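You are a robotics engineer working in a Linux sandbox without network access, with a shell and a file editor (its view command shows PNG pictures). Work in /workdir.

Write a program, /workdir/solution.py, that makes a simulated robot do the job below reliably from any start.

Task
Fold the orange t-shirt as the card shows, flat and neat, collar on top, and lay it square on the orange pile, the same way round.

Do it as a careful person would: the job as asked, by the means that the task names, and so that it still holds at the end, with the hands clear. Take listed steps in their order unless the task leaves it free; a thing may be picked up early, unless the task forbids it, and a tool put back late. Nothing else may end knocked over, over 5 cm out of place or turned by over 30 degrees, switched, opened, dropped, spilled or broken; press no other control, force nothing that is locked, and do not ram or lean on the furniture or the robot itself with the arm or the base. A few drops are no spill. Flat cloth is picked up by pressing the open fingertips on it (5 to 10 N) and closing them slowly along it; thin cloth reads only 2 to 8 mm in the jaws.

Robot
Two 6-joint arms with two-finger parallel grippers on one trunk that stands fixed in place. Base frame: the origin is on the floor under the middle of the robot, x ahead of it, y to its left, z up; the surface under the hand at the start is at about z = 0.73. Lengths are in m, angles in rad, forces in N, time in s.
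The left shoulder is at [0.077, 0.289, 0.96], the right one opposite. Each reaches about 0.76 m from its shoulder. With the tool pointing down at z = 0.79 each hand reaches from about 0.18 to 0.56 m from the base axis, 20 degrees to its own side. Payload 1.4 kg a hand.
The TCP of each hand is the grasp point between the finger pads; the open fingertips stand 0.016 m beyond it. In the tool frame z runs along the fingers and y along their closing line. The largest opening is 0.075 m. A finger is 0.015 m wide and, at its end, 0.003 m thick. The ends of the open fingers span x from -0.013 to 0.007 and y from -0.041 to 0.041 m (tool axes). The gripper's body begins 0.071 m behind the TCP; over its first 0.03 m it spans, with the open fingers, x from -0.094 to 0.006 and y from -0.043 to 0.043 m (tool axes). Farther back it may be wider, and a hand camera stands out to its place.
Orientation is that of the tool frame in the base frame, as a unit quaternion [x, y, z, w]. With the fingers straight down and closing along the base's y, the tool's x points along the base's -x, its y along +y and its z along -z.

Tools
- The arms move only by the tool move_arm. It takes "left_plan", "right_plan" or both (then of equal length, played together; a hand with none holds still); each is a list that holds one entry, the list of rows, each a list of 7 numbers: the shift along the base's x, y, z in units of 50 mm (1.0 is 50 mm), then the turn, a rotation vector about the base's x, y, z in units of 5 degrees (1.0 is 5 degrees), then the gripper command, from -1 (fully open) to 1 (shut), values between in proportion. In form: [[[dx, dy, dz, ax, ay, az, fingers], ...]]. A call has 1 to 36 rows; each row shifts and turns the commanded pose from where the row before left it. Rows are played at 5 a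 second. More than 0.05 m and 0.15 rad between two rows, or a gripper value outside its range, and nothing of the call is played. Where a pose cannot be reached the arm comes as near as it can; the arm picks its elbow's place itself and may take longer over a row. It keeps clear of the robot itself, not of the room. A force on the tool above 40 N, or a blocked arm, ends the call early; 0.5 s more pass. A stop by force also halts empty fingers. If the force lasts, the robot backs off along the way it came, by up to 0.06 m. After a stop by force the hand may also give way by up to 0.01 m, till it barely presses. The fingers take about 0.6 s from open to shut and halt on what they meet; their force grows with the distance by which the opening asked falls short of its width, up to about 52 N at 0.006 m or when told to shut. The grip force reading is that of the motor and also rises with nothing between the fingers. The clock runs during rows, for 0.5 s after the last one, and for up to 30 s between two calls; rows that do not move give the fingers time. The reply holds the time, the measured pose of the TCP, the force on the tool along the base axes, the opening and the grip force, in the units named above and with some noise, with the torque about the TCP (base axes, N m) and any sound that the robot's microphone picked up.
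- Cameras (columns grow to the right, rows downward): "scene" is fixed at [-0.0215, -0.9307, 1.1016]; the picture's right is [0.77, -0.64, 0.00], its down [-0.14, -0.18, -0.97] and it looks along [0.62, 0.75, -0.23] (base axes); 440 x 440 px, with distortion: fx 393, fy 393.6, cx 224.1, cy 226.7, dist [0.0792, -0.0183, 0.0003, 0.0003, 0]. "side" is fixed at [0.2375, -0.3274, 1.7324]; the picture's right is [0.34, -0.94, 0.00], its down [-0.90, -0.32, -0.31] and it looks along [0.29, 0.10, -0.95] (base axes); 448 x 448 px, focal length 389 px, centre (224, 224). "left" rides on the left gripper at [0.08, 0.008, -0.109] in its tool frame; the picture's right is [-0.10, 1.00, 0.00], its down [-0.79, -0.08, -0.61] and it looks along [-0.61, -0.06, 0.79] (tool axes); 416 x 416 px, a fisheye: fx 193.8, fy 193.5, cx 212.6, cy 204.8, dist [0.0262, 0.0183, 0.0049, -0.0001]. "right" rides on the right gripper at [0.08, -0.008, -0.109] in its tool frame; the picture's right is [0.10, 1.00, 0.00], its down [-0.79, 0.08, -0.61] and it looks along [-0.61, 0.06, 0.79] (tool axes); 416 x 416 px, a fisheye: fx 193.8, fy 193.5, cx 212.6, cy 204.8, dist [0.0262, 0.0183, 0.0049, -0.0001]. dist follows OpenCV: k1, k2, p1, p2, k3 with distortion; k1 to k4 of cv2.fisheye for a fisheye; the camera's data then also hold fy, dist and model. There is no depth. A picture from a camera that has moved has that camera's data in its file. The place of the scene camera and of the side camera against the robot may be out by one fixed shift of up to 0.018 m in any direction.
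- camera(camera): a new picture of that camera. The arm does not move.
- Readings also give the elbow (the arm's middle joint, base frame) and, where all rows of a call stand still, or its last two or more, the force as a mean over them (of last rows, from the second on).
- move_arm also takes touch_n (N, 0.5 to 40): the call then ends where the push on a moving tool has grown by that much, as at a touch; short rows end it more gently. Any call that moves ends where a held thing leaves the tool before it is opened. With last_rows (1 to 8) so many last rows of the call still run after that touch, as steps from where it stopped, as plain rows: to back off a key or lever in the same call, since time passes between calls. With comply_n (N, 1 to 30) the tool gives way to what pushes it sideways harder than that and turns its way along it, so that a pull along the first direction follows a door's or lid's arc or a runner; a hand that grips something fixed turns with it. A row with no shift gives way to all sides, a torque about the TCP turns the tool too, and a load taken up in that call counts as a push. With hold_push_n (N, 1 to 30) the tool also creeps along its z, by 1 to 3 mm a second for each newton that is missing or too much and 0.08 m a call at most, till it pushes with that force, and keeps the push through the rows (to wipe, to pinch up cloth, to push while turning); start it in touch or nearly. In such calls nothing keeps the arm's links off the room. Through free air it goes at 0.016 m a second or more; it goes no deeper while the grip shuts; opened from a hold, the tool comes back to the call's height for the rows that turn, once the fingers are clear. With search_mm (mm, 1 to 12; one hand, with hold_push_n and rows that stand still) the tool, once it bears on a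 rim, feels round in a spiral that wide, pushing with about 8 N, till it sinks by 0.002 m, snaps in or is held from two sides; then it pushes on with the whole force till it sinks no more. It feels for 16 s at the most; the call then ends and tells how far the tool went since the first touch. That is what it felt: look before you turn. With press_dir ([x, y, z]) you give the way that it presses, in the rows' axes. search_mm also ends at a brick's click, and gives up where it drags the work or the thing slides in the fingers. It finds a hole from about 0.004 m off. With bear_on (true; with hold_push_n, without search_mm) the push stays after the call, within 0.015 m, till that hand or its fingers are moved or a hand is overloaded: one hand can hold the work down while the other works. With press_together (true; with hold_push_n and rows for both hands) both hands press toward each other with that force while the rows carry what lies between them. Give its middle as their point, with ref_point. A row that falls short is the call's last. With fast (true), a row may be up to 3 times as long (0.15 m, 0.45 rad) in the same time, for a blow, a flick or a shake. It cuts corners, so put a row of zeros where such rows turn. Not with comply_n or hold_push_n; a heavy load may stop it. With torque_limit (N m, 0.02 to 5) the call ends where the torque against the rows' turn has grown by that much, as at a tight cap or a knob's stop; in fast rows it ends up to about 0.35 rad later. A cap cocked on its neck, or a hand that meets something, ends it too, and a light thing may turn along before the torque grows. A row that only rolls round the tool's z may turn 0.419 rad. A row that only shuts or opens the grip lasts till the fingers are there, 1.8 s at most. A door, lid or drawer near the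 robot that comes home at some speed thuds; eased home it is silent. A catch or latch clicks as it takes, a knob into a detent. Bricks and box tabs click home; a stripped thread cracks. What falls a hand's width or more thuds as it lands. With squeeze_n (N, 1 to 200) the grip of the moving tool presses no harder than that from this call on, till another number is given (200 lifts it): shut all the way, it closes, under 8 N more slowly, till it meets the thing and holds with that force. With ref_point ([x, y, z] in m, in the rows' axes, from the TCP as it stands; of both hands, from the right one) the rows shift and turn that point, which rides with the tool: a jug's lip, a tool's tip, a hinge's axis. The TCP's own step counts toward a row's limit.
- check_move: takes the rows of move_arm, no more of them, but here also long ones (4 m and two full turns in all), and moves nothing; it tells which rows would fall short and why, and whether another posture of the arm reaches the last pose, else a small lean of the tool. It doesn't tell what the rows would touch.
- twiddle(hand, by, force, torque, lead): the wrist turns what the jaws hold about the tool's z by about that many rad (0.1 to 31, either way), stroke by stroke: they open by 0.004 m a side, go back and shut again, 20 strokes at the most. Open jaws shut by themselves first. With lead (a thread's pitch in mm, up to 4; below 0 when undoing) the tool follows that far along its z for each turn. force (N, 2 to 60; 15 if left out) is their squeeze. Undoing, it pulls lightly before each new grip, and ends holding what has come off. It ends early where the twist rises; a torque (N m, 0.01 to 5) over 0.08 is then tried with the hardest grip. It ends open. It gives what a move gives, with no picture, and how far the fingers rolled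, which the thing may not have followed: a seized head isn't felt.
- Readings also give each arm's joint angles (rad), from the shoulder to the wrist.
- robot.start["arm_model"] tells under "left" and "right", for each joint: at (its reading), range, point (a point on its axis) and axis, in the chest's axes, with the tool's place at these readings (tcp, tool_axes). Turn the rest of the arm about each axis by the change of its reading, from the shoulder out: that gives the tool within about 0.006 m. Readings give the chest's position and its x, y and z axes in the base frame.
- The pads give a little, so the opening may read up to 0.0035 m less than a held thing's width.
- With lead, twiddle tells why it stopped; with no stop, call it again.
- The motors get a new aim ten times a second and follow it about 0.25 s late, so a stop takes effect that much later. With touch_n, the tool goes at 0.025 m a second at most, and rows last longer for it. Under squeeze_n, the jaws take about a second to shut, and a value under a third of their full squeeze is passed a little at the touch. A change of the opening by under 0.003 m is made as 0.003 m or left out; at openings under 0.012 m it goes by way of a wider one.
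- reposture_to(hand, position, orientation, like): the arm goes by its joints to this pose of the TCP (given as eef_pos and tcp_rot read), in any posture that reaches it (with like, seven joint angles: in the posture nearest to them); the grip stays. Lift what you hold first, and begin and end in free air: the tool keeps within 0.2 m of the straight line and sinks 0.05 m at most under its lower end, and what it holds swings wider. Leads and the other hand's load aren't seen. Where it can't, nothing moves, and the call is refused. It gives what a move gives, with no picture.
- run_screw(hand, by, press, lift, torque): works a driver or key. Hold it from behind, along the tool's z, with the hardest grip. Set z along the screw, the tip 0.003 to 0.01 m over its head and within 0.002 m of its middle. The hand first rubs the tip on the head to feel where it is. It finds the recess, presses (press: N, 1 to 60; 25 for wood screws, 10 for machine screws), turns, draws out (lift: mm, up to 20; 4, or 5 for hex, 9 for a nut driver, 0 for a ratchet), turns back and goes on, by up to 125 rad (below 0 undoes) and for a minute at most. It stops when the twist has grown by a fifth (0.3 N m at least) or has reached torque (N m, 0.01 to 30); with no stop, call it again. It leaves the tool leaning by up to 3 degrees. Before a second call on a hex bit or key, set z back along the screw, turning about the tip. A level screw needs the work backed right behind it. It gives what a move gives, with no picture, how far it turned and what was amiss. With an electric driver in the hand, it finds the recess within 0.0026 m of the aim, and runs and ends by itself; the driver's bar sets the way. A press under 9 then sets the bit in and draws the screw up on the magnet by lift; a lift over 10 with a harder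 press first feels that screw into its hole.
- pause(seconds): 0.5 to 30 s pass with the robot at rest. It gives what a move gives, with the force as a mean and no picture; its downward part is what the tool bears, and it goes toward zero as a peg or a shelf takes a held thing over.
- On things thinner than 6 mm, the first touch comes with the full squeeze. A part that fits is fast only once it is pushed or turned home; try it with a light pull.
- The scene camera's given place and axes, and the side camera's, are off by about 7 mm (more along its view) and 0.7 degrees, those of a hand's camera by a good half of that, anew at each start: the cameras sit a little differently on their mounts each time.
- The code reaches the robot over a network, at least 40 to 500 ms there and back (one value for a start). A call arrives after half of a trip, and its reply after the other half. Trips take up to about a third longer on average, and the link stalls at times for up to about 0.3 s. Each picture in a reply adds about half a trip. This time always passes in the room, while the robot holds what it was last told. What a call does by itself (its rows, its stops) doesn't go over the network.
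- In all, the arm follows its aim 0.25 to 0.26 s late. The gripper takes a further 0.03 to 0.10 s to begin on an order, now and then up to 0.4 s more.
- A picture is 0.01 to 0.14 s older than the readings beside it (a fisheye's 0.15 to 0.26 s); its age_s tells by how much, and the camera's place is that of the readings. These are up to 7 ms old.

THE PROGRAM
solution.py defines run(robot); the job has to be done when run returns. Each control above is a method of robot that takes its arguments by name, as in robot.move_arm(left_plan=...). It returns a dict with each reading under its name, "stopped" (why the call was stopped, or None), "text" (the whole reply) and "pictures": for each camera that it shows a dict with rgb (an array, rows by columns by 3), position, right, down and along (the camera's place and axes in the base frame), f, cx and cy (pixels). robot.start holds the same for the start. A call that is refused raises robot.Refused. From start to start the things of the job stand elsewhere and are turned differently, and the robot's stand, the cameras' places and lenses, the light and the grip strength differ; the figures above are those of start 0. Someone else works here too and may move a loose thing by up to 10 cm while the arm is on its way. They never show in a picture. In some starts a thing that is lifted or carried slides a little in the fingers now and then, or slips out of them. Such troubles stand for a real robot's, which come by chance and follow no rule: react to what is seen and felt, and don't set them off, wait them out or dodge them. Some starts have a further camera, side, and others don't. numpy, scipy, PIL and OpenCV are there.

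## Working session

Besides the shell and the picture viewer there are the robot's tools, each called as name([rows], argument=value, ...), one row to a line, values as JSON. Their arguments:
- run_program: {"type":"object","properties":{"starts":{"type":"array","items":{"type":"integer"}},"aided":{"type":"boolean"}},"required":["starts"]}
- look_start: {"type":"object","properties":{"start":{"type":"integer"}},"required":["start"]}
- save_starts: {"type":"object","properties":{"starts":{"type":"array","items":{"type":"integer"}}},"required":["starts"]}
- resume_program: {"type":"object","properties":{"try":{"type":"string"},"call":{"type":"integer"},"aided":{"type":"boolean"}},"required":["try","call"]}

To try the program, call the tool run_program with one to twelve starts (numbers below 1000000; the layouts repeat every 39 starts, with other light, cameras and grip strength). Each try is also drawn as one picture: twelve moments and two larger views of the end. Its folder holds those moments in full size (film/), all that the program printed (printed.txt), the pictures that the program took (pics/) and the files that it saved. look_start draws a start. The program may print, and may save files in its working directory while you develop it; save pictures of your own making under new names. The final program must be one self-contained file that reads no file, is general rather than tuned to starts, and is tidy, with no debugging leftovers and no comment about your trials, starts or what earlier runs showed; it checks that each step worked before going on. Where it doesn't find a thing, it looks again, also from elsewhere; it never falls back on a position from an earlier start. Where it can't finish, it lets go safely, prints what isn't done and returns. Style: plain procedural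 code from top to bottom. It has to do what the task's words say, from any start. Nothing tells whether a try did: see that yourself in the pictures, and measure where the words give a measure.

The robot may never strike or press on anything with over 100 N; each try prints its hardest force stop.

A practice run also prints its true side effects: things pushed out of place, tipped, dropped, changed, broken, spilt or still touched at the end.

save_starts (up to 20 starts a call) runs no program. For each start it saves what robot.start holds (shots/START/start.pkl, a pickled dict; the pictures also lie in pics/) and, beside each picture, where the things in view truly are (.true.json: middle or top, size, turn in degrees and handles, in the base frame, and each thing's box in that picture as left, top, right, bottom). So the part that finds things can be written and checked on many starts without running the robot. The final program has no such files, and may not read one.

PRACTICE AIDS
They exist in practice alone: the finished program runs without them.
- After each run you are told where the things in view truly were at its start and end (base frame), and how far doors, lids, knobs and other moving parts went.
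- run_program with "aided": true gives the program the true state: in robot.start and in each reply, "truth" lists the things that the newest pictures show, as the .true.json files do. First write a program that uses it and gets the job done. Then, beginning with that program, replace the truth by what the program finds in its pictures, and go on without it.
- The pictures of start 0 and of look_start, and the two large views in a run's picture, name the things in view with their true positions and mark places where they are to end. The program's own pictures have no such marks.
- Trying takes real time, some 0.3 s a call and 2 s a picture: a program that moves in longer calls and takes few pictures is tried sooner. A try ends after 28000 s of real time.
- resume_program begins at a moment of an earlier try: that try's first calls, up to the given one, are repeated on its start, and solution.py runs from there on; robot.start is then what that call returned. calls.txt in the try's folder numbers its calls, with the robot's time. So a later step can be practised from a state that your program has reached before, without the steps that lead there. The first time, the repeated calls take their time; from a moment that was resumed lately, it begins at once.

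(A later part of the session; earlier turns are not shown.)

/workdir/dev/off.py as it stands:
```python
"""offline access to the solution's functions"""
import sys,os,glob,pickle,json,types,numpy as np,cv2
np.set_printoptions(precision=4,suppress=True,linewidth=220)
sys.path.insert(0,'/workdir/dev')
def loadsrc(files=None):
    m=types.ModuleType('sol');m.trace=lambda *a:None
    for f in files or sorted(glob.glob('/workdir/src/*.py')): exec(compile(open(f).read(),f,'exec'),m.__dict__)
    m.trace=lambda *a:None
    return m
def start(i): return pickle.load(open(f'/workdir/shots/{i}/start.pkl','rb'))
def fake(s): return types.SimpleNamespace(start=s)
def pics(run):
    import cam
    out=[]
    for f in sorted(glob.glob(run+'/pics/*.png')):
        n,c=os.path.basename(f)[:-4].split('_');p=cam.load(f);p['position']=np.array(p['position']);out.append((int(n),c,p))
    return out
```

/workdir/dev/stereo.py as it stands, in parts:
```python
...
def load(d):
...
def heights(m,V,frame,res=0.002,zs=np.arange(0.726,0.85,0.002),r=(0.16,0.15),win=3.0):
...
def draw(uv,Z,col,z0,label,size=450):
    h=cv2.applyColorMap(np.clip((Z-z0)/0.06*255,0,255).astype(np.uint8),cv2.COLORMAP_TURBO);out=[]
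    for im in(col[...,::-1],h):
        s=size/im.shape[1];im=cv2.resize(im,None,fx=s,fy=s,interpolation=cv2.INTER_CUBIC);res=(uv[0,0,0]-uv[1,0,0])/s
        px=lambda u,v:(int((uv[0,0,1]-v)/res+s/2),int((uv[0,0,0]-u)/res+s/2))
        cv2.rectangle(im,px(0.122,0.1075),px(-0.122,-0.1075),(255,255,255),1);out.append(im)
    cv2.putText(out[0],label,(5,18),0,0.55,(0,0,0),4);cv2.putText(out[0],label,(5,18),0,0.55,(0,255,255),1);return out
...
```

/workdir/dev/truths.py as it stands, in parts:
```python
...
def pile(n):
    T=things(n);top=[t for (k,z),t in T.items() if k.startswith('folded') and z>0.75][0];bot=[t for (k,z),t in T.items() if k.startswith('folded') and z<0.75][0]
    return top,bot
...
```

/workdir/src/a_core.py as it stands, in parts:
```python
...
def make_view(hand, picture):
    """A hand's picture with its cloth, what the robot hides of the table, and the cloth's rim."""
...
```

```bash
cd /workdir; cat dev/e9.py; cat dev/harness.py
```

```text
DRY=False
def seq(*W): return {h:[w[h] for w in W] for h in W[0]}
HALF_WIDTH=0.103
def cut(outline,lo,hi):
    return np.c_[outline[:,0],np.clip(outline[:,1],lo,hi)]
def folded(lo,hi):
    pts=[(0,min(hi,0.182))]+[p for p in OUTLINE if lo<p[1]<hi and p[0]>0.01]+[(0,max(lo,-0.182))]
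    if hi<0.18: pts.insert(1,(0.474,hi))
    if lo>-0.18: pts.insert(-1,(0.474,lo))
    return np.array(pts)
def rect(u0,u1,w): return np.array([(u0,w),(u1,w),(u1,-w),(u0,-w)])
PILE=rect(-0.1145,0.1145,0.102)
def line(pts,a,b,gate=0.03):
    e=None if DRY else edge(pts,a,b,gate)
    if e is None and not DRY: note('NOEDGE',a,b)
    return np.array([a,b],float) if e is None else e
def see(name,outline,guess,z=TABLE+CLOTH):
    mid=(outline.min(0)+outline.max(0))/2
    V=look(placed(guess,mid))
    if DRY: return guess,None
    f,cover,pts=locate(V,outline,guess,z);note('SEE',name,'guess',guess,'found',f,'cover %.2f'%cover)
    c=placed(f,mid);r=0.33 if len(outline)>4 else 0.2
    save(name,composite(V,z,x=(c[0]-r,c[0]+r),y=(c[1]-r,c[1]+r),res=r/250,marks=[placed(f,outline)]));snap(name,'scene')
    pts=local_to(f,pts);return f,pts[np.abs(outline_distance(outline,pts))<0.06]
def pile_views(pile):
    V=[]
    for d,yaw in(((0.06,0),0),((0.0,-0.06),-90)):
        p=at_height(pile[:2]+d,0.985)
        move({'right':[raised('right',0.9),(p,tool(yaw,0),WIDEST)]},rest=3);V+=take('right')
    return V
def edge_views(pile):
    V=[]
    for d,yaw in(((-0.105,0),0),((0,0.1),-70),((0.115,0),0),((0,-0.1),40)):
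        R=tool(yaw,0);cam=at_height(placed(pile,d),1.03)
        for _ in range(2):
            tip=cam-R@(S.mount['right'][0]-TIP);R=reachable('right',tip,tool(yaw,0))
        move({'right':[raised('right',0.88),(tip,R,WIDEST)]},rest=3);V+=take('right')
    return V
def top_views(name,pile):
    V=[];c=at_height(pile[:2],0.79)
    for d in((-0.06,0.07),(0.07,0.07),(0.07,-0.07),(-0.06,-0.07),(0,0)):
        cam=at_height(placed(pile,d),1.04);a=c-cam;R0=tool(-30,0.7*np.degrees(np.arctan2(np.hypot(*a[:2]),-a[2])),np.degrees(np.arctan2(a[1],a[0])));R=R0
        for _ in range(2):
            tip=cam-R@(S.mount['right'][0]-TIP);R=reachable('right',tip,R0)
        move({'right':[raised('right',0.87),(tip,R,WIDEST)][len(V)>0:]},rest=3);V+=take('right')
    if not DRY:
        pickle.dump([(v.hand,v.picture) for v in V],open('set_%s.pkl'%name,'wb'));snap(name,'scene')
        pickle.dump({k:getattr(S,k) for k in('error','mount','base','middle')}|{'pile':pile},open('state.pkl','wb'))
    return V
def fold_end(view,T):
    p=local_to(T,rim_points(view,0.79)[0]);band=p[(p[:,0]>-0.1)&(p[:,0]<-0.06)&(np.abs(p[:,1])<0.17)&(np.abs(p[:,1])>0.05)]
    l,r,n=band[band[:,1]>0,1],band[band[:,1]<0,1],p[(np.abs(p[:,1])<0.06)&(p[:,0]<-0.07)&(p[:,0]>-0.18),0]
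    return [np.median(x) if len(x)>2 else np.nan for x in(l,r,n)]
def grab(name,grips,opening,inward,push=7):
    for k in range(3):
        G={h:(p+0.005*k*np.asarray(inward),R) for h,(p,R) in grips.items()}
        if pinch(G,opening+0.004*k,push): return k
        note('MISSED',name,k)
        move({h:[(G[h][0]+0.006*UP,),(None,None,opening),(G[h][0]+0.04*UP,)] for h in G},speed=0.1)
    raise Failed(name)
def far_hold(tip,angle):
    options=sorted([(l+0.5*more,l,more) for l in range(42,81,3) for more in(10,20,30)])
    return max([facing('left',l,angle+more) for _,l,more in options],key=lambda R:min(room('left',tip,R),0.02))
def run(robot):
    begin(robot)
    order=[9,12,14,8,15,19,0,10,3,11,1,16];i=order.index(START%39);short=START>=39
    fv=(i+START//39)%4;HW=0.1015;vA=-(HW+0.008);xe=0.675
    swH,eH=[(0.03,-0.006),(0.022,-0.002),(0.03,-0.01)][i%3]
    leans=[(29,27),(40,16)][i%2];swF,zF,tF=[(0.02,0.797,25),(0.035,0.792,25),(0.035,0.792,8)][(i//2)%3];LEN,inset,w=[(0.227,-0.01,0.05),(0.234,-0.008,0.056)][i//6];side=0.021
    note('VAR','flip',fv,'hem',swH,eH,'leans',leans,'release',swF,zF,tF,'len',LEN,inset,w)
    frame,views=survey();c0=frame[1];h0=frame[0]
    if DRY: pile=DRYPILE
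    else:
        pile,cover=spot(views,PILE,np.radians(np.arange(-44,45,4)),0.76,lambda xy:outline_distance(OUTLINE,local_to(frame,xy.reshape(-1,2))).reshape(xy.shape[:2])>0.08);note('pile0',pile,cover)
    q=-np.pi/2;yc=min(c0+0.095,0.18)
    g=slide(frame,(0.25,0),[(0.47,c0+0.085,q*0.3),(0.475,c0+0.09,q*0.7),(0.475,yc,q-0.07)],{'left':((0.11,0.14),tool(0)),'right':((0.39,-0.15),tool(90))},0.733)
    f,pts=see('turned',OUTLINE,g)
    uh=crossing(line(pts,(0,-0.16),(0,0.0),0.02),np.array([(0,vA),(1,vA)]))[0];us_=crossing(line(pts,(0.486,-0.078),(0.451,-0.169),0.02),np.array([(0,vA),(1,vA)]))[0]
    grab('A',{h:(at_height(placed(f,[u,vA]),0.733),facing(h)) for h,u in(('left',uh+0.012),('right',us_-0.014))},0.04,(0,0,0))
    yy=np.linalg.norm((where('left')[0]-where('right')[0])[:2])/2+0.003;xp=placed(f,[0.25,vA])[0]
    def wp(x,z,tilt,dy=0,*r): return {h:((x,yc+0.013+dy+s*yy,z),tool(-s*90,tilt),*r) for h,s in SIDE.items()}
    dy=-0.04*(fv==2)
    if fv==0:
        move(seq(wp(xp,0.79,0,0,0,0),wp(xp+0.02,0.95,10),wp(0.33,1.09,28),wp(0.29,1.14,33),wp(0.27,1.15,35),wp(0.262,1.15,35)),speed=0.18,rest=1)
        for k in range(6):
            snap('swing%d'%k,'scene')
        S.now=robot.pause(seconds=3.5)
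    else:
        move(seq(wp(xp,0.79,0,0,0,0),wp(xp,0.93,8,dy/2),wp(0.3,1.05,25,dy),wp(0.255,1.085,30,dy),wp(0.248,1.1,31,dy),wp(0.247,1.108,32,dy),wp(0.249,1.116,32,dy),wp(0.252,1.124,33,dy),wp(0.255,1.132,33,dy),wp(0.257,1.14,33,dy)),speed=0.18,rest=1)
        for k in range(6):
            snap('swing%d'%k,'scene')
        S.now=robot.pause(seconds=0.5)
    first={0:[wp(0.27,1.125,32),wp(0.34,1.075,25)],1:[wp(0.27,1.125,32),wp(0.34,1.075,25)],2:[wp(0.27,1.125,32,dy),wp(0.34,1.075,25,dy*0.55),wp(0.385,1.035,22)],3:[wp(0.262,1.13,32),wp(0.335,1.103,28),wp(0.37,1.06,24)]}[fv]
    move(seq(*first,wp(0.51,0.93,15),wp(xe-0.045,0.81,27),wp(xe-0.005,0.757,35),wp(xe,0.75,36)),speed=0.2)
    move({h:[(S.goal[h][0]+z*UP,None,0.03,0) for z in(0.0005,0.001,0.0015,0.002,0.07)] for h in HANDS},speed=0.18)
    f,pts=see('flipped',folded(-1,HW+0.002),frame_at((xe+0.015-HW,yc),q,(0.25,0)))
    if short: return
    A=line(pts,(0.04,HW),(0.42,HW));B=line(pts,(0.02,-0.182),(0.26,-0.182),0.04);Hm=line(pts,(0,-0.16),(0,0.08));Nk=line(pts,(0.485,-0.03),(0.485,0.03),0.025)
    if DRY: tip=np.array([0.383,-0.285])
    else:
        near=pts[np.linalg.norm(pts-[0.37,-0.27],axis=1)<0.07];sc=near@[0.236,-0.972];tip=near[sc>sc.max()-0.003].mean(0)
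    corner=crossing(B,Hm);note('foldA',A.ravel(),'sideB',B.ravel(),'hem',Hm.ravel(),'tip',tip,'neck',Nk.ravel())
    wB=0.034
    P={'left':corner+[0.013,0.0+wB/2],'right':tip+[-0.005,0.002+wB/2]}
    out=at_height(spin2(f[2])@[0,1],0)
    k=grab('B',{h:(at_height(placed(f,P[h]),0.733),facing(h,0,np.degrees(f[2]-q))) for h in HANDS},wB,out)
    P={h:local_to(f,where(h)[0][:2]) for h in HANDS};wB+=0.004*k
    flat={'left':P['left'],'right':P['right']+np.clip(np.array([Nk[:,0].mean()-0.101,-0.279])-tip,[-0.015,-0.008],[0.015,0.008])}
    Lb={h:crossing(A,np.array([(P[h][0],0),(P[h][0],1)]))[1]-2*HW-0.002 for h in HANDS}
    R0={h:S.goal[h][1] for h in HANDS};tilt={'left':25,'right':37};top={'left':0.747,'right':0.753}
    def pt(h,a,b,z0,t):
        r=Lb[h]-flat[h][1]-wB/2
        return at_height(placed(f,[flat[h][0],Lb[h]+a*r+b[0]]),z0+b[1]*r),turn(np.radians(-t*tilt[h])*np.cross(UP,out))@R0[h]
    move({h:[(at_height(placed(f,P[h]+[0,0.004]),0.754),None,0,0),pt(h,-0.6,(-0.004,0.42),0.742,0),pt(h,0,(0.004,0.92),0.74,0.2),pt(h,0.55,(-0.002,0.5),0.75,0.6),pt(h,1,(-0.014,0),top[h]+0.006,1),pt(h,1,(-0.012,0),top[h],1)] for h in HANDS},speed=0.14,rest=1)
    let_go(HANDS,out,0.05,0.045);O=folded(-HW,HW)
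    f,pts=see('sides',O,f,0.737)
    note('edges',line(pts,(0.04,HW),(0.44,HW)).ravel(),line(pts,(0.04,-HW),(0.44,-HW)).ravel())
    cF=np.clip(c0-0.01,-0.02,0.06)
    g=slide(f,(0.25,0),[(0.49,(yc+cF)/2+0.01,q/2),(0.485,cF,0.05)],{'left':((0.07,0.0),tool(-90)),'right':((0.42,-0.06),tool(0))},0.736,20)
    f,pts=see('strip',O,g,0.737)
    El,Er,Hm,Nk=line(pts,(0.02,HW),(0.44,HW)),line(pts,(0.02,-HW),(0.44,-HW)),line(pts,(0,-0.08),(0,0.08)),line(pts,(0.485,-0.03),(0.485,0.03),0.02)
    note('strip',El.ravel(),Er.ravel(),Hm.ravel(),Nk.ravel())
    yaw=np.degrees(f[2]);C={'left':crossing(El,Hm),'right':crossing(Er,Hm)};neck=Nk[:,0].mean();wH=0.036
    out=at_height(spin2(f[2])@[1,0],0)
    k=grab('H',{h:(at_height(placed(f,C[h]+[0.002+wH/2,-s*0.017]),0.736),facing(h,33,yaw)) for h,s in SIDE.items()},wH,out,6)
    G={h:local_to(f,where(h)[0][:2]) for h in HANDS}
    half=np.linalg.norm(G['left']-G['right'])/2+0.003;v0=(G['left'][1]+G['right'][1])/2;v1=(El[1,1]+Er[1,1])/2
    fold=neck-LEN;off=(C['left'][1]+C['right'][1])/2-v0
    def wp(a,b,k,z,tilt,*r):
        o={}
        for h,s in SIDE.items():
            free=fold-0.007-G[h][0]-wH/2
            o[h]=(at_height(placed(f,[fold+a*free+b,v0+(a+1)/2*(v1-off-v0)+s*half]),z+k*free),turn(np.radians(-tilt)*np.array([0,1,0]))@facing(h,33,yaw),*r)
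        return o
    move(seq(wp(-0.93,-0.015,0.12,0.745,0,0,0),wp(-0.5,-0.005,0.55,0.74,0),wp(-0.05,0,1,0.731,3),wp(0.1,0,1,0.731,6),wp(0.55,0,0.55,0.745,22),wp(1,eH,0,0.768,45)),speed=0.17,rest=1)
    let_go(HANDS,out,0.04,swH)
    O=rect(0,LEN+0.009,HW+0.002)
    def packet(name,g):
        f,pts=see(name,O,g,0.741)
        E=[line(pts,O[i]*.85+O[(i+1)%4]*.15,O[i]*.15+O[(i+1)%4]*.85) for i in range(4)];note(name,np.round(E,3).tolist());return f,E,pts
    note('neck before',placed(f,[neck,v1]),'fold',placed(f,[fold,v1]))
    f,E,pts=packet('packet',np.r_[placed(f,[fold,v1]),f[2]])
    yP=max(pile[1]+0.30,-0.06);mid=(0.115,0);a0=f[2];c=placed(f,mid);xP=0.395
    def spots(f,first):
        out={}
        for h,s in SIDE.items():
            d=spin2(np.radians(first))@[0,s*max(HW-0.008,0.088)];out[h]=(local_to(f,placed(f,mid)+d),facing(h,29,first-15))
        return out
    f=slide(f,mid,[(0.44,(c[1]+yP)/2,a0-0.15),(xP+0.015,yP,a0-np.radians(87))],spots(f,43),0.74)
    f=slide(f,mid,[(xP,yP,np.radians(-174))],spots(f,43),0.74)
    f,E,pts=packet('round',f)
    al=np.degrees(f[2])%360-180
    move({'left':[((0.36,0.25,0.95),facing('left',25,al))]})
    V=pile_views(pile)
    if not DRY:
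        pile=refine(rim_of(V,0.76),PILE,pile);note('PILE',pile,np.degrees(pile[2])-90)
    def hold(h,a,l): return facing('left',l,a) if h=='left' else tool(a-90,leans[1],a+90)
    T=pile.copy();aT=np.degrees(T[2]);ahead=at_height(spin2(T[2])@[1,0],0)
    def wp(fr,u,z,l,v=0): return {h:(at_height(placed(fr,[u,v+s*half]),z),hold(h,np.degrees(fr[2]),l),0,0) for h,s in SIDE.items()}
    V={'left':crossing(E[2],np.array([(0.17,0),(0.17,1)]))[1],'right':crossing(E[0],np.array([(0.17,0),(0.17,1)]))[1]};vm=(V['left']+V['right'])/2
    vL=HW-side;ue=0.122-(inset+w);us=-0.128;shift=0;skew=[0.008,0.018][i%2]
    def end(): return at_height(placed(T,[ue+skew/2,vL+shift]),zF)
    while room('left',end(),far_hold(end(),aT))<0.006 and vL<0.09: vL+=0.003
    while room('left',end(),far_hold(end(),aT))<0.003: shift+=0.002
    C={}
    for h,v in(('left',vm-vL),('right',vm+HW-side)):
        near=np.zeros((0,2)) if DRY else pts[(np.abs(pts[:,1]-v)<0.008)&(pts[:,0]>0.2)]
        C[h]=np.array([np.median(near[:,0]) if len(near) else LEN+0.005,v])
    note('CORNERS',C,'vL',vL,'SHIFT',shift)
    inward=at_height(spin2(f[2])@[-1,0],0);dip=turn(np.radians(-6 if inset<0 else 0)*np.cross(UP,inward))
    move({'right':[(at_height(placed(f,C['right']),0.93),hold('right',al,0))]})
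    uG=(C['left'][0]+C['right'][0])/2-inset-w/2
    grab('O',{h:(at_height(placed(f,[uG,C[h][1]]),0.737),dip@hold(h,al,leans[0])) for h in HANDS},w,inward,7)
    half=np.linalg.norm((where('left')[0]-where('right')[0])[:2])/2+0.002
    F=np.r_[(where('left')[0]+where('right')[0])[:2]/2,np.radians(al)]
    off=local_to(f,F[:2])[1]-vm;zt=0.972+LEN-0.227-(w+inset-0.04)
    note('half',half,'off',off)
    M=(F+np.r_[placed(T,[us,0]),T[2]])/2;R_end=far_hold(end(),aT)
    def lay(t,k,tilt,dz=0,dv=0):
        W={}
        for h,s in SIDE.items():
            R=turn(np.radians(-tilt)*np.cross(UP,ahead))@hold(h,aT,0) if h=='right' else R_end if t>0.5 else hold(h,min(aT,4-0.3*aT+60*t),60)
            W[h]=(at_height(placed(T,[us+t*(ue-us+s*skew/2),s*half-off+t*shift+dv]),zF+k*(zt-zF+s*skew/2)+dz),R,0,0)
        return W
    l0=leans[0]
    move(seq(wp(F,0.01,0.80,l0),wp(F,0.04,0.88,l0),wp(F,0.09,0.95,l0),wp(F,0.09,zt+0.035,l0+5),wp(M,0.03,zt+0.035,50),lay(0,1,0,0.035,0.03),lay(0,1,0,0.032,0.008),lay(0,1,0,0.03)),speed=0.13,rest=6)
    for k in range(3): snap('carry%d'%k,'scene')
    for k in range(3):
        settle(HANDS,0.004,1)
        move(seq(lay(0.0,1,0),lay(0.27,0.82,0),lay(0.66,0.46,0)),speed=0.12,rest=2)
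        if DRY: break
        view=take('right')[0];save('mid%d'%k,view.picture['rgb']);pickle.dump([(view.hand,view.picture)],open('set_mid%d.pkl'%k,'wb'));snap('mid%d'%k,'scene')
        l,r,n=fold_end(view,T);e=(l+r)/2 if not l-r>0.212 else (r+0.106 if -r>l else l-0.106)
        note('MID',k,'%.3f %.3f %.3f'%(l,r,n),'e %.3f skew %.3f us %.3f'%(e,skew,us))
        e=np.nan_to_num(e);du=np.nan_to_num(n+0.126)
        if k==2 or (abs(e)<0.006 and abs(du)<0.009): break
        up=[lay(0.27,0.82,0),lay(0.05,1,0)];skew=np.clip(skew-0.8*e,-0.04,0.04);us=np.clip(us-0.8*du,-0.15,-0.11)
        move(seq(*up,lay(0,1,0,0.015),lay(0,1,0,0.03)),speed=0.1,rest=6)
    R_end=far_hold(end(),aT)
    move(seq(lay(0.88,0.2,0.7*tF),lay(1,0,tF)),speed=0.12,rest=2);snap('laid','scene','right')
    paths={}
    for h in HANDS:
        tip,R=S.goal[h][:2];way=ahead
        for a in range(0,80,5):
            way=turn(np.radians(a)*UP)@ahead;e_=tip+way*(0.025+swF)
            if room(h,e_,reachable(h,e_,R))>0.002: break
        aside=R[:,1]*np.sign(R[:,1]@ahead)*0.025;e_=tip+aside+swF*way+(way-ahead)*0.025;note('WAY',h,a)
        paths[h]=[(tip+t*aside,R,t*0.05,0) for t in(0.35,0.7,1)]+[(e_,),(e_+0.01*UP,),(e_+0.06*UP,)]
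    move(paths,speed=0.09)
    move({'left':[(where('left')[0]+[0.0,0.1,0.06],facing('left',55)),((0.36,0.2,0.97),facing('left',25))]})
    top_views('end0',pile)
    R=tool(aT-90,0);W=[raised('right',0.87)]
    for v in(0,0.04,0.08,-0.04,-0.08):
        p=placed(T,[-0.094,v]);W+=[(at_height(p,0.83),R,0.025,0),(at_height(p,0.79),),(at_height(p,0.778),),(None,None,None,4),(None,),(at_height(p,0.79),None,None,0),(at_height(p,0.83),)]
    move({'right':W},speed=0.15)
    top_views('end1',pile)
    W=[raised('right',0.87)];z,u0,u1=[(0.781,0.06,0.075),(0.79,0.04,0.13)][(i+i//2)%2];note('STROKE',z,u0,u1)
    for v in(0.075,-0.075):
        W+=[(at_height(placed(T,[u0,v]),0.83),R,0,0),(at_height(placed(T,[u0,v]),z+0.01),),(at_height(placed(T,[u0,v]),z),),(None,),(at_height(placed(T,[u1,v]),z),),(None,),(at_height(placed(T,[u1,v]),0.83),)]
    move({'right':W},speed=0.1)
    top_views('end2',pile)


# ---- dev harness
import os,re,time,pickle,builtins
np.set_printoptions(precision=4,suppress=True,linewidth=220)
LOG=open('log.txt','w');T0=time.time()
_m=re.search(r'start(\d+)',os.getcwd());START=int(_m.group(1)) if _m else -1
def note(*a): builtins.print(*a,file=LOG,flush=True)
REC=[]
def trace(steps):
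    REC.append((dict(S.aim),{k:v for k,v in S.now.items() if k not in('pictures','truth')}));pickle.dump(REC,open('rec.pkl','wb'))
    r=S.now;notes=[l[:200] for l in r['text'].split('\n') if 'reach' in l or 'sound' in l.lower() or 'short' in l]
    note('  t=%.1f w=%.0f'%(r['time'],time.time()-T0),*['%s %s err%s F%s w%.4f'%(h[0],where(h)[0],np.round((where(h)[0]-S.goal[h][0])*1e3).astype(int),np.round(r[h+'_force']).astype(int),r[h+'_grip_width']) for h in steps],r['stopped'] or '',*notes)
NPIC=[0]
def save(name,im):
    NPIC[0]+=1;cv2.imwrite('v%02d_%s.jpg'%(NPIC[0],name),im[:,:,::-1],[1,92])
def composite(views,z=TABLE+CLOTH,x=(0.1,0.8),y=(-0.6,0.5),res=0.0015,marks=()):
    xy=grid(x[0],x[1],y[0],y[1],res)[::-1,::-1];P=np.concatenate([xy,np.full(xy.shape[:2]+(1,),z)],-1)
    tot=np.zeros(xy.shape[:2]+(3,));W=np.zeros(xy.shape[:2])
    for v in views:
        d=P-eye(v)[0];w=(1.0001-sample(v,v.hidden.astype(np.float32),P))*(d[...,2]/(d**2).sum(-1))**8
        tot+=w[...,None]*sample(v,v.picture['rgb'],P);W+=w
    im=(tot/W[...,None]).astype(np.uint8).copy();o=im.copy()
    px=lambda p:(int(round((xy[0,0,1]-p[1])/res)),int(round((xy[0,0,0]-p[0])/res)))
    for g in np.arange(-1,1,0.1):
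        cv2.line(o,px((g,1)),px((g,-1)),(0,255,255),1);cv2.line(o,px((0,g)),px((1,g)),(0,255,255),1)
    im=cv2.addWeighted(im,0.8,o,0.2,0)
    for g in np.arange(-1,1,0.1):
        cv2.putText(im,'%.1f'%g,(2,px((g,0))[1]),0,0.4,(0,0,255),1);cv2.putText(im,'%.1f'%g,(px((0,g))[0],12),0,0.4,(0,0,255),1)
    for m in marks:
        m=np.atleast_2d(m)
        if len(m)==1: cv2.circle(im,px(m[0]),3,(0,255,0),1)
        else: cv2.polylines(im,[np.array([px(p) for p in m])],True,(0,0,255),1)
    return im
def snap(name,*cams):
    for c in cams:
        try: r=S.robot.camera(camera=c)
        except Exception as e: continue
        save(name+'_'+c,r['pictures'][c]['rgb'])
    truth(r)
def truth(r):
    for t in r.get('truth',[]):
        if t['name']=='orange t-shirt': note('   truth',{k:v for k,v in t.items() if k not in('name','box')})
def overview(name,c=(0.45,0),**k):
    V=look(c);save(name,composite(V,**k));return V
```

```bash
cd /workdir; cat dev/tl.py; cat dev/stereo.py; cat dev/sh.sh dev/sheet.py dev/mock.py; ls runs; ls runs/014* | head -40
```

```text
"""truth records of a run, by the picture saved before them"""
import sys,glob,re,ast,numpy as np
sys.path.insert(0,'/workdir/dev');import truths
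np.set_printoptions(precision=3,suppress=True,linewidth=250)
def load(d):
    T=[ast.literal_eval(l.split('truth',1)[1].strip()) for l in open(d+'/log.txt') if l.startswith('   truth')]
    names=[re.match(r'.*v\d+_(.*)_scene.jpg',f).group(1) for f in sorted(glob.glob(d+'/v*_scene.jpg'))]
    return dict(zip(names,T))
def runs(r): return sorted(glob.glob('/workdir/runs/%s_start*'%r),key=lambda d:int(d.split('start')[1]))
def var(d): return [l.strip()[4:] for l in open(d+'/log.txt') if l.startswith('VAR')][0]
def inpile(n,P):
    t=truths.pile(n)[0];a=np.radians(t['yaw']+90);P=np.atleast_2d(np.array(P,float));R=np.array([[np.cos(a),-np.sin(a)],[np.sin(a),np.cos(a)]])
    return np.round(np.c_[(P[:,:2]-t['centre'][:2])@R,P[:,2]-0.771]*1000).astype(int).tolist()
if __name__=='__main__':
    for d in runs(sys.argv[1]):
        n=int(d.split('start')[1]);T=load(d);print(n,var(d))
        for k in sys.argv[2:]:
            t=T.get(k)
            if not t: continue
            f=(lambda P:inpile(n,P)) if k in('carry','laid','end') else (lambda P:np.round(np.atleast_2d(P)*1000).astype(int).tolist())
            print('   ',k,'corn',str(f(t['corners'])).replace(' ',''),'own',str(f(t['own_corners'])).replace(' ',''),'neck',f(t['neck'])[0],'top',t['top_z'])
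"""height map of the packet from the last hand views of a run"""
import sys,re;sys.path.insert(0,'/workdir/dev')
from off import *
import truths
def load(d):
    n=int(d.split('start')[1]);m=loadsrc()
    st=start(n%39) if not os.path.exists(f'/workdir/shots/{n}') else start(n)
    m.begin(fake(st))
    if os.path.exists(d+'/state.pkl'):
        s=pickle.load(open(d+'/state.pkl','rb'));m.S.error=s['error'];m.S.mount=s['mount'];m.S.base=s['base'];m.S.middle=s['middle']
    else:
        l=[l for l in open(d+'/log.txt') if l.startswith('survey')][-1];A=[np.array(x.split(),float) for x in re.findall(r'\[([^\]]*)\]',l)]
        m.S.error={'left':A[-2],'right':A[-1]}
    return m,n
def heights(m,V,frame,res=0.002,zs=np.arange(0.726,0.85,0.002),r=(0.16,0.15),win=3.0):
    uv=m.grid(-r[0],r[0],-r[1],r[1],res)[::-1,::-1];xy=m.placed(frame,uv.reshape(-1,2)).reshape(uv.shape)
    G=[]
    for v in V:
        g=np.log(v.picture['rgb'].astype(np.float32)+12);G.append(g)
    C=[];COL=[]
    for z in zs:
        P=np.concatenate([xy,np.full(xy.shape[:2]+(1,),z)],-1)
        I=np.array([m.sample(v,g,P) for v,g in zip(V,G)]);ok=np.array([m.sample(v,v.hidden.astype(np.float32),P)<0.1 for v in V])
        I0=I;I=np.array([i-0.85*cv2.GaussianBlur(i,(0,0),8) for i in I])
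        w=ok[...,None].astype(np.float32);n=w.sum(0);mu=(I*w).sum(0)/np.maximum(n,1)
        dv=(np.minimum(np.abs(I-mu),0.15)*w).sum(0).mean(-1)/np.maximum(n[...,0]-0.7,0.3);dv[n[...,0]<2]=0.05
        C.append(cv2.GaussianBlur(dv.astype(np.float32),(0,0),win/2));COL.append(np.exp((I0*w).sum(0)/np.maximum(n,1))-12)
    C=np.array(C).transpose(1,2,0);A=np.zeros_like(C);p1,p2=0.002,0.05;k=np.arange(len(zs));pen=np.minimum(p1*np.abs(k[:,None]-k[None])**1.3,p2).astype(np.float32)
    for tr in(0,1):
        for fl in(1,-1):
            c=(C.transpose(1,0,2) if tr else C)[::fl];L=c.copy()
            for i in range(1,len(c)): prev=L[i-1]-L[i-1].min(-1,keepdims=True);L[i]=c[i]+(prev[:,:,None]+pen).min(1)
            L=L[::fl];A+=L.transpose(1,0,2) if tr else L
    K=A.argmin(-1);col=np.take_along_axis(np.array(COL),K[None,...,None],0)[0]
    return uv,cv2.medianBlur(zs[K].astype(np.float32),3),np.clip(col,0,255).astype(np.uint8)
def draw(uv,Z,col,z0,label,size=450):
    h=cv2.applyColorMap(np.clip((Z-z0)/0.06*255,0,255).astype(np.uint8),cv2.COLORMAP_TURBO);out=[]
    for im in(col[...,::-1],h):
        s=size/im.shape[1];im=cv2.resize(im,None,fx=s,fy=s,interpolation=cv2.INTER_CUBIC);res=(uv[0,0,0]-uv[1,0,0])/s
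        px=lambda u,v:(int((uv[0,0,1]-v)/res+s/2),int((uv[0,0,0]-u)/res+s/2))
        cv2.rectangle(im,px(0.122,0.1075),px(-0.122,-0.1075),(255,255,255),1);out.append(im)
    cv2.putText(out[0],label,(5,18),0,0.55,(0,0,0),4);cv2.putText(out[0],label,(5,18),0,0.55,(0,255,255),1);return out
if __name__=='__main__':
    ims=[]
    for n in sys.argv[3:]:
        d=f'/workdir/runs/{sys.argv[1]}_start{n}';m,n=load(d);t=truths.pile(n)[0];fr=np.r_[t['centre'][:2],np.radians(t['yaw']+90)]
        V=[m.make_view(c,p) for k,c,p in pics(d) if c in m.HANDS][-int(sys.argv[2]):]
        ims.append(np.vstack(draw(*heights(m,V,fr),0.771,str(n))))
    cv2.imwrite('/tmp/a.png',np.hstack(ims))
#!/bin/bash
# sh.sh run name out [cols size]
cd /workdir; python3 dev/sheet.py ${4:-4} ${5:-450} $(for d in $(ls -d runs/$1_start* | sort -V); do ls $d/v*_$2.jpg 2>/dev/null; done); cp /tmp/s.png /tmp/$3.png
import sys,cv2,numpy as np,os,re
def sheet(files,out,cols=4,size=480):
    ims=[]
    for f in files:
        im=cv2.imread(f);s=size/im.shape[1];im=cv2.resize(im,None,fx=s,fy=s,interpolation=cv2.INTER_CUBIC if s>1 else cv2.INTER_AREA)[:,:size]
        m=re.search(r'start(\d+)',f);t=(m.group(1)+':' if m else '')+os.path.basename(f)[:-4]
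        cv2.putText(im,t,(25,30),0,0.55,(0,0,0),4);cv2.putText(im,t,(25,30),0,0.55,(0,255,255),1);ims.append(im)
    rows=[]
    for i in range(0,len(ims),cols):
        r=ims[i:i+cols];H=max(x.shape[0] for x in r);c=np.zeros((H,size*cols,3),np.uint8)
        for k,x in enumerate(r): c[:x.shape[0],k*size:k*size+x.shape[1]]=x
        rows.append(c)
    cv2.imwrite(out,np.vstack(rows))
if __name__=='__main__':
    sheet(sys.argv[3:],'/tmp/s.png',int(sys.argv[1]),int(sys.argv[2]))
"""dry run of solution.py on an ideal robot: prints the room to limits for each call"""
import sys;sys.path.insert(0,'/workdir/dev')
from off import *
import gap as GAP
from scipy.spatial.transform import Rotation as Rot
class Mock:
    class Refused(Exception): pass
    def __init__(s,m,n):
        s.m=m;s.start=start(n);s.r=dict(s.start);s.aim={h:(np.array(s.r[h+'_eef_pos']),Rot.from_quat(s.r[h+'_tcp_rot']).as_matrix()) for h in m.HANDS};s.n=0
    def move_arm(s,**k):
        m=s.m;s.r=dict(s.r,stopped=None,text='');out=[]
        A=dict(s.aim);gm=(9,)
        for i in range(len(list(k.values())[0][0])):
            for h in m.HANDS:
                if h+'_plan' in k: r=k[h+'_plan'][0][i];A[h]=A[h][0]+np.array(r[:3])*.05,m.turn(np.radians(r[3:6])*5)@A[h][1]
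            g=GAP.gap(m,A);g=(g[0]-(0.04 if 'fore' in g or 'upper' in g else 0),)+g[1:];gm=min(gm,g)
        if gm[0]<0.02: out.append('GAP %.3f %s %s t=%.0f'%(*gm,s.r['time']))
        for h in m.HANDS:
            if h+'_plan' not in k: continue
            rows=k[h+'_plan'][0];p,R=s.aim[h];rm=9;cz=9;pl=9
            for r in rows:
                assert np.linalg.norm(r[:3])<=1 and np.linalg.norm(r[3:6])*5<=8.59
                p=p+np.array(r[:3])*.05;R=m.turn(np.radians(r[3:6])*5)@R;rm=min(rm,m.chain(h,p,R)[2])
                c=p+R@[0.08,0,-0.109];cz=min(cz,c[2])
                if c[2]<0.91: pl=min(pl,c[0])
            s.aim[h]=p,R;s.r[h+'_eef_pos']=p;s.r[h+'_tcp_rot']=Rot.from_matrix(R).as_quat();s.r[h+'_finger_force']=50;s.r[h+'_grip_width']=max(0.003,(1-rows[-1][6])/2*.075)
            if rm<0.005 or cz<0.765 or pl<0.19: out.append('%s to %s room %.3f camz %.3f camx %.3f'%(h,m.S.goal[h][0],rm,cz,pl))
        s.r['time']+=0.2*len(rows)+0.8;s.n+=1;assert len(rows)<=36
        if out: print('  call',s.n,*out)
        return s.r
    def camera(s,camera): return s.start
    def pause(s,seconds): s.r['time']+=seconds;return s.r
def dry(n,frame=None):
    os.makedirs('/tmp/dry_start%d'%n,exist_ok=True);os.chdir('/tmp/dry_start%d'%n)
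    m=types.ModuleType('sol');exec(compile(open('/workdir/solution.py').read(),'solution.py','exec'),m.__dict__)
    t=json.load(open(glob.glob('/workdir/shots/%d/pics/*scene.true.json'%(n%39))[0]))['things'];t=[x for x in t if x['name']=='orange t-shirt'][0]
    fr=np.array([t['neck'][0]-0.484,t['neck'][1],0]);m.survey=lambda:(fr,[]);m.save=lambda *a:0;m.DRY=True;import truths;tp=truths.pile(n)[0];m.DRYPILE=np.r_[tp['centre'][:2],np.radians(tp['yaw']+90)];m.trace=lambda *a:0;m.take=lambda *a:[]
    r=Mock(m,n%39);print('start',n,fr);m.run(r);print('  time %.0f calls %d'%(r.r['time'],r.n))
if __name__=='__main__':
    for n in sys.argv[1:]: dry(int(n))
002_start0
004_start14
004_start16
004_start5
005_start4
005_start43
006_start121
006_start160
006_start4
006_start43
006_start82
007_start0
007_start12
007_start14
007_start15
007_start16
007_start39
007_start4
007_start47
007_start55
007_start6
007_start8
007_start9
008_start0
008_start12
008_start16
008_start39
008_start4
008_start47
008_start78
008_start8
008_start86
008_start9
009_start0
009_start12
009_start14
009_start15
009_start16
009_start19
009_start39
009_start47
009_start55
009_start8
009_start86
009_start9
010_start0
010_start1
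010_start10
010_start11
010_start12
010_start14
010_start15
010_start16
010_start19
010_start3
010_start8
010_start9
011_start0
011_start1
011_start10
011_start11
011_start12
011_start14
011_start15
011_start16
011_start19
011_start3
011_start8
011_start9
012_start0
012_start1
012_start10
012_start11
012_start12
012_start14
012_start15
012_start16
012_start19
012_start3
012_start8
012_start9
013_start0
013_start1
013_start10
013_start11
013_start12
013_start14
013_start15
013_start16
013_start19
013_start3
013_start8
013_start9
014_start0
014_start1
014_start10
014_start11
014_start12
014_start14
014_start15
014_start16
014_start19
014_start3
014_start8
014_start9
015_start39
015_start47
015_start48
015_start49
015_start51
015_start53
015_start54
015_start58
runs/014_start0:
calls.txt
film
film.png
log.txt
pics
printed.txt
rec.pkl
set_end0.pkl
set_end1.pkl
set_end2.pkl
set_mid0.pkl
solution.py
state.pkl
v01_turned.jpg
v02_turned_scene.jpg
v03_swing0_scene.jpg
v04_swing1_scene.jpg
v05_swing2_scene.jpg
v06_swing3_scene.jpg
v07_swing4_scene.jpg
v08_swing5_scene.jpg
v09_flipped.jpg
v10_flipped_scene.jpg
v11_sides.jpg
v12_sides_scene.jpg
v13_strip.jpg
v14_strip_scene.jpg
v15_packet.jpg
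v16_packet_scene.jpg
v17_round.jpg
v18_round_scene.jpg
v19_carry0_scene.jpg
v20_carry1_scene.jpg
v21_carry2_scene.jpg
v22_mid0.jpg
v23_mid0_scene.jpg
v24_laid_scene.jpg
v25_laid_right.jpg
v26_end0_scene.jpg
```

```bash
cd /workdir; sed -i "s/if k in('carry','laid','end')/if k[:3] in('car','lai','end','mid')/" dev/tl.py; python3 dev/tl.py 014 laid end0 end1 end2; grep -h truth runs/014_start9/log.txt | tail -1; cat dev/truths.py; cat dev/off.py; tail -20 runs/014_start9/printed.txt
```

```text
0 flip 2 hem 0.03 -0.006 leans (29, 27) release 0.02 0.797 25 len 0.234 -0.008 0.056
    laid corn [[-95,-107,17],[61,-103,12],[73,92,16],[-101,90,14]] own [[53,39,62],[68,-26,46],[1,37,23],[17,-38,9]] neck [46, 3, 39] top 0.841
    end0 corn [[-97,-107,15],[118,-83,7],[118,85,11],[-103,89,11]] own [[118,23,18],[88,-13,10],[0,37,24],[17,-38,10]] neck [104, -3, 18] top 0.813
    end1 corn [[-103,-103,14],[118,-83,6],[117,86,10],[-100,95,6]] own [[118,24,19],[87,-13,11],[-2,34,26],[17,-39,10]] neck [102, 0, 21] top 0.812
    end2 corn [[-91,-108,21],[121,-87,5],[124,83,6],[-96,95,13]] own [[122,20,16],[88,-12,6],[3,35,25],[22,-40,10]] neck [108, 1, 11] top 0.808
1 flip 2 hem 0.022 -0.002 leans (29, 27) release 0.035 0.792 8 len 0.234 -0.008 0.056
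    laid corn [[-120,-107,7],[63,-102,9],[75,94,21],[-108,94,9]] own [[105,48,23],[83,-21,40],[-28,26,31],[-4,-30,10]] neck [58, 4, 34] top 0.818
    end0 corn [[-111,-89,12],[109,-94,13],[132,85,18],[-81,109,7]] own [[131,25,11],[113,-16,9],[-5,33,30],[9,-24,10]] neck [97, -3, 35] top 0.827
    end1 corn [[-114,-88,6],[108,-97,13],[132,83,17],[-84,110,6]] own [[130,25,10],[113,-16,9],[-7,33,29],[9,-25,10]] neck [127, -12, 12] top 0.818
    end2 corn [[-113,-88,8],[108,-97,12],[133,83,13],[-82,110,7]] own [[130,25,9],[113,-18,8],[-6,32,28],[9,-25,10]] neck [128, -12, 5] top 0.813
3 flip 0 hem 0.03 -0.01 leans (29, 27) release 0.035 0.792 25 len 0.234 -0.008 0.056
    laid corn [[75,-113,14],[62,104,13],[-84,103,11],[-118,-94,3]] own [[72,18,28],[62,-18,9],[-15,37,27],[7,2,20]] neck [55, -10, 29] top 0.82
    end0 corn [[76,-111,3],[121,66,20],[-86,103,7],[-121,-92,-3]] own [[82,5,10],[60,-17,8],[-17,38,27],[6,2,22]] neck [94, -14, 12] top 0.811
    end1 corn [[75,-109,4],[120,68,19],[-88,106,3],[-123,-91,-14]] own [[82,5,10],[61,-17,9],[-19,38,27],[6,2,21]] neck [90, -10, 15] top 0.808
    end2 corn [[78,-110,1],[121,67,18],[-88,106,4],[-123,-91,-12]] own [[84,4,11],[60,-17,8],[-17,39,27],[7,2,20]] neck [92, -11, 13] top 0.807
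8 flip 3 hem 0.03 -0.006 leans (40, 16) release 0.035 0.792 25 len 0.227 -0.01 0.05
    laid corn [[-107,-95,11],[63,-103,6],[84,86,12],[-100,103,17]] own [[86,36,33],[-22,57,2],[6,47,34],[-18,-20,1]] neck [54, -5, 27] top 0.821
    end0 corn [[-113,-94,8],[82,-102,10],[115,69,8],[-99,105,11]] own [[103,30,14],[-22,57,2],[3,47,36],[-18,-20,1]] neck [98, -10, 8] top 0.82
    end1 corn [[-116,-96,16],[80,-102,10],[112,74,5],[-103,103,5]] own [[101,33,14],[-22,57,2],[-1,48,36],[-18,-20,1]] neck [94, -5, 3] top 0.818
    end2 corn [[-113,-96,21],[85,-107,9],[114,72,3],[-102,104,6]] own [[103,32,14],[-22,57,2],[3,48,34],[-17,-20,1]] neck [99, -6, 4] top 0.816
9 flip 0 hem 0.03 -0.006 leans (29, 27) release 0.02 0.797 25 len 0.227 -0.01 0.05
    laid corn [[-103,-85,18],[74,-95,17],[74,89,16],[-84,118,20]] own [[72,46,45],[69,-32,22],[6,47,28],[-24,9,6]] neck [56, -6, 41] top 0.821
    end0 corn [[-106,-85,15],[100,-90,9],[121,75,10],[-86,118,17]] own [[117,30,15],[73,-27,17],[4,48,30],[-24,9,6]] neck [104, -10, 29] top 0.82
    end1 corn [[-113,-83,7],[99,-92,9],[121,76,9],[-96,116,16]] own [[116,31,14],[72,-29,18],[3,49,29],[-24,9,6]] neck [105, -8, 25] top 0.818
    end2 corn [[-113,-83,7],[100,-92,8],[121,76,7],[-95,115,19]] own [[117,30,13],[74,-28,17],[3,49,29],[-24,9,5]] neck [106, -6, 23] top 0.81
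10 flip 3 hem 0.022 -0.002 leans (40, 16) release 0.02 0.797 25 len 0.234 -0.008 0.056
    laid corn [[-101,-139,-35],[59,-88,17],[77,118,15],[-92,88,15]] own [[-101,-139,-35],[76,-45,15],[-26,-6,1],[-8,69,1]] neck [47, 11, 42] top 0.824
    end0 corn [[-101,-139,-37],[95,-77,20],[106,105,14],[-103,77,11]] own [[-101,-139,-37],[83,-38,2],[-25,-7,1],[-8,69,1]] neck [106, 0, 2] top 0.82
    end1 corn [[-106,-141,-33],[115,-49,22],[101,105,19],[-112,69,7]] own [[-106,-141,-33],[83,-37,2],[-25,-7,1],[-8,69,1]] neck [105, 2, 2] top 0.809
    end2 corn [[-105,-140,-33],[117,-55,8],[106,102,17],[-110,70,10]] own [[-105,-140,-33],[83,-37,2],[-25,-7,1],[-8,69,1]] neck [109, -1, 2] top 0.809
11 flip 1 hem 0.03 -0.006 leans (40, 16) release 0.035 0.792 25 len 0.234 -0.008 0.056
    laid corn [[-99,-103,12],[57,-101,7],[77,81,10],[-84,87,17]] own [[62,48,41],[38,-35,37],[18,53,28],[5,-46,11]] neck [42, -4, 32] top 0.827
    end0 corn [[-97,-106,22],[105,-107,4],[120,87,7],[-86,88,15]] own [[113,37,20],[106,-28,12],[15,55,29],[4,-46,11]] neck [99, -4, 8] top 0.817
    end1 corn [[-110,-93,11],[105,-108,5],[114,97,8],[-91,89,9]] own [[110,44,14],[105,-27,13],[8,57,29],[4,-46,10]] neck [97, -2, 12] top 0.813
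    end2 corn [[-108,-93,7],[106,-108,3],[126,88,9],[-75,101,13]] own [[118,36,12],[106,-28,11],[21,58,25],[5,-45,10]] neck [102, -7, 6] top 0.81
12 flip 1 hem 0.022 -0.002 leans (40, 16) release 0.02 0.797 25 len 0.227 -0.01 0.05
    laid corn [[76,-102,12],[83,78,14],[-78,118,-5],[-77,-80,9]] own [[76,29,45],[-77,114,5],[11,43,27],[-16,-12,1]] neck [51, 1, 29] top 0.823
    end0 corn [[96,-93,11],[100,74,12],[-78,117,-8],[-121,-32,26]] own [[105,27,15],[-79,112,2],[8,44,28],[-16,-12,1]] neck [103, 8, 5] top 0.822
    end1 corn [[-81,-92,7],[91,-93,12],[96,79,10],[-117,77,7]] own [[101,32,15],[-79,109,-10],[1,44,28],[-16,-13,1]] neck [96, 13, 8] top 0.823
    end2 corn [[-81,-91,8],[101,-87,9],[100,78,9],[-110,85,7]] own [[103,29,14],[-79,109,-10],[3,45,28],[-16,-13,1]] neck [98, 11, 6] top 0.82
14 flip 2 hem 0.03 -0.01 leans (29, 27) release 0.035 0.792 25 len 0.227 -0.01 0.05
    laid corn [[-147,-58,-3],[66,-110,8],[68,89,14],[-106,112,-10]] own [[43,71,30],[57,-115,4],[0,46,24],[-20,-21,38]] neck [-14, 109, 22] top 0.819
    end0 corn [[-148,-57,-10],[63,-114,3],[114,69,14],[-104,114,-15]] own [[58,62,28],[55,-115,-4],[-4,46,26],[-17,-26,37]] neck [-16, 110, 26] top 0.82
    end1 corn [[-159,-39,-14],[59,-117,-4],[113,69,15],[-106,115,-24]] own [[51,63,33],[53,-117,-12],[-10,42,27],[-15,-30,33]] neck [-24, 110, 30] top 0.82
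    end2 corn [[-159,-37,-9],[63,-120,-11],[114,73,13],[-102,119,-16]] own [[80,52,26],[57,-117,-19],[-7,42,27],[-13,-31,33]] neck [-13, 109, 29] top 0.818
15 flip 0 hem 0.022 -0.002 leans (29, 27) release 0.035 0.792 8 len 0.227 -0.01 0.05
    laid corn [[-107,-77,12],[74,-106,4],[74,95,20],[-84,106,6]] own [[64,37,48],[63,-28,15],[-4,46,34],[7,-32,5]] neck [62, -6, 34] top 0.83
    end0 corn [[99,-98,6],[121,91,4],[-85,107,5],[-109,-75,12]] own [[112,37,15],[63,-29,14],[-6,47,35],[6,-31,6]] neck [100, -8, 11] top 0.817
    end1 corn [[97,-100,6],[117,96,3],[-88,108,3],[-115,-76,0]] own [[108,42,13],[61,-29,15],[-12,47,33],[5,-30,5]] neck [91, -5, 8] top 0.811
    end2 corn [[97,-100,3],[119,95,3],[-82,113,5],[-114,-75,9]] own [[110,42,13],[62,-29,14],[-8,48,33],[6,-30,5]] neck [97, -6, 7] top 0.81
16 flip 3 hem 0.03 -0.01 leans (40, 16) release 0.035 0.792 8 len 0.234 -0.008 0.056
    laid corn [[60,-104,13],[83,68,18],[-94,106,15],[-112,-94,18]] own [[56,25,46],[66,-18,45],[26,42,17],[5,-35,10]] neck [46, 5, 34] top 0.828
    end0 corn [[102,-100,11],[112,89,13],[-95,106,12],[-113,-94,19]] own [[115,8,11],[93,-11,12],[27,45,16],[5,-36,9]] neck [116, -2, 19] top 0.806
    end1 corn [[102,-101,10],[130,68,-5],[-97,105,8],[-116,-91,3]] own [[115,8,11],[93,-11,13],[26,46,16],[5,-36,9]] neck [116, -1, 19] top 0.804
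    end2 corn [[104,-101,10],[115,89,11],[-96,105,9],[-116,-92,5]] own [[115,8,11],[93,-11,12],[27,47,15],[6,-36,9]] neck [116, -2, 16] top 0.802
19 flip 1 hem 0.03 -0.01 leans (40, 16) release 0.035 0.792 8 len 0.227 -0.01 0.05
    laid corn [[-96,-99,22],[67,-97,6],[81,97,12],[-99,100,18]] own [[96,28,41],[95,-22,25],[14,59,14],[16,-41,10]] neck [62, 6, 29] top 0.814
    end0 corn [[-98,-100,20],[105,-95,3],[129,65,1],[-100,100,17]] own [[114,13,16],[96,-14,12],[13,60,15],[16,-41,10]] neck [109, 0, 23] top 0.813
    end1 corn [[-103,-97,9],[107,-95,5],[129,66,1],[-108,99,11]] own [[114,12,17],[96,-15,13],[11,60,15],[15,-42,11]] neck [104, 3, 23] top 0.808
    end2 corn [[-100,-98,15],[107,-96,3],[130,66,0],[-106,99,14]] own [[114,13,16],[96,-12,11],[13,59,14],[18,-42,11]] neck [107, 5, 23] top 0.807
   truth {'centre': [0.383, -0.417, 0.785], 'corners': [[0.3, -0.525, 0.778], [0.509, -0.486, 0.779], [0.492, -0.318, 0.778], [0.272, -0.328, 0.79]], 'top_z': 0.81, 'own_corners': [[0.498, -0.363, 0.784], [0.469, -0.43, 0.788], [0.383, -0.371, 0.8], [0.366, -0.416, 0.776]], 'lies_open': 0.26, 'neck': [0.496, -0.401, 0.794]}
import json,glob,numpy as np
def things(n):
    best={}
    for g in sorted(glob.glob(f'/workdir/shots/{n%39}/pics/*.true.json')):
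        for t in json.load(open(g))['things']:
            best.setdefault((t['name'],round(t['centre'][2],2)),t)
    return best
def pile(n):
    T=things(n);top=[t for (k,z),t in T.items() if k.startswith('folded') and z>0.75][0];bot=[t for (k,z),t in T.items() if k.startswith('folded') and z<0.75][0]
    return top,bot
def shirt(n):
    t=[t for (k,z),t in things(n).items() if k=='orange t-shirt'][0];return t['corners'][0][0],t['centre'][1]
if __name__=='__main__':
    for n in range(20):
        a,b=pile(n);print(n,shirt(n),a['centre'],a['yaw'],a['size'],'| lower',np.round(np.subtract(b['centre'],a['centre']),3)[:2],b['yaw']-a['yaw'])
"""offline access to the solution's functions"""
import sys,os,glob,pickle,json,types,numpy as np,cv2
np.set_printoptions(precision=4,suppress=True,linewidth=220)
sys.path.insert(0,'/workdir/dev')
def loadsrc(files=None):
    m=types.ModuleType('sol');m.trace=lambda *a:None
    for f in files or sorted(glob.glob('/workdir/src/*.py')): exec(compile(open(f).read(),f,'exec'),m.__dict__)
    m.trace=lambda *a:None
    return m
def start(i): return pickle.load(open(f'/workdir/shots/{i}/start.pkl','rb'))
def fake(s): return types.SimpleNamespace(start=s)
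def pics(run):
    import cam
    out=[]
    for f in sorted(glob.glob(run+'/pics/*.png')):
        n,c=os.path.basename(f)[:-4].split('_');p=cam.load(f);p['position']=np.array(p['position']);out.append((int(n),c,p))
    return out
```

```bash
cd /workdir; cat > dev/ends.py <<'E'
"""ends.py RUN set starts... : stereo of a saved set"""
import sys;sys.path.insert(0,'/workdir/dev')
from stereo import *
from multiprocessing import Pool
def one(a):
    run,name,n=a;d=f'/workdir/runs/{run}_start{n}'
    try:
        m,n=load(d);t=truths.pile(n)[0];fr=np.r_[t['centre'][:2],np.radians(t['yaw']+90)]
        V=[m.make_view(c,p) for c,p in pickle.load(open(d+f'/set_{name}.pkl','rb'))]
        return draw(*heights(m,V,fr),0.771,f'{n} {name}',SIZE)
    except FileNotFoundError: return [np.zeros((int(SIZE*16/15),SIZE,3),np.uint8)]*2
SIZE=300
if __name__=='__main__':
    names=sys.argv[2].split(',');st=sys.argv[3:]
    R=Pool(8).map(one,[(sys.argv[1],k,n) for k in names for n in st])
    rows=[]
    for i in range(len(names)):
        r=R[i*len(st):(i+1)*len(st)];rows+=[np.hstack([x[0] for x in r]),np.hstack([x[1] for x in r])]
    cv2.imwrite('/tmp/a.png',np.vstack(rows))
E
nproc; time python3 dev/ends.py 014 end0,end2 9 12 14 8 15 19
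```

```text
2
real	0m12.455s
user	0m23.241s
sys	0m0.980s
```

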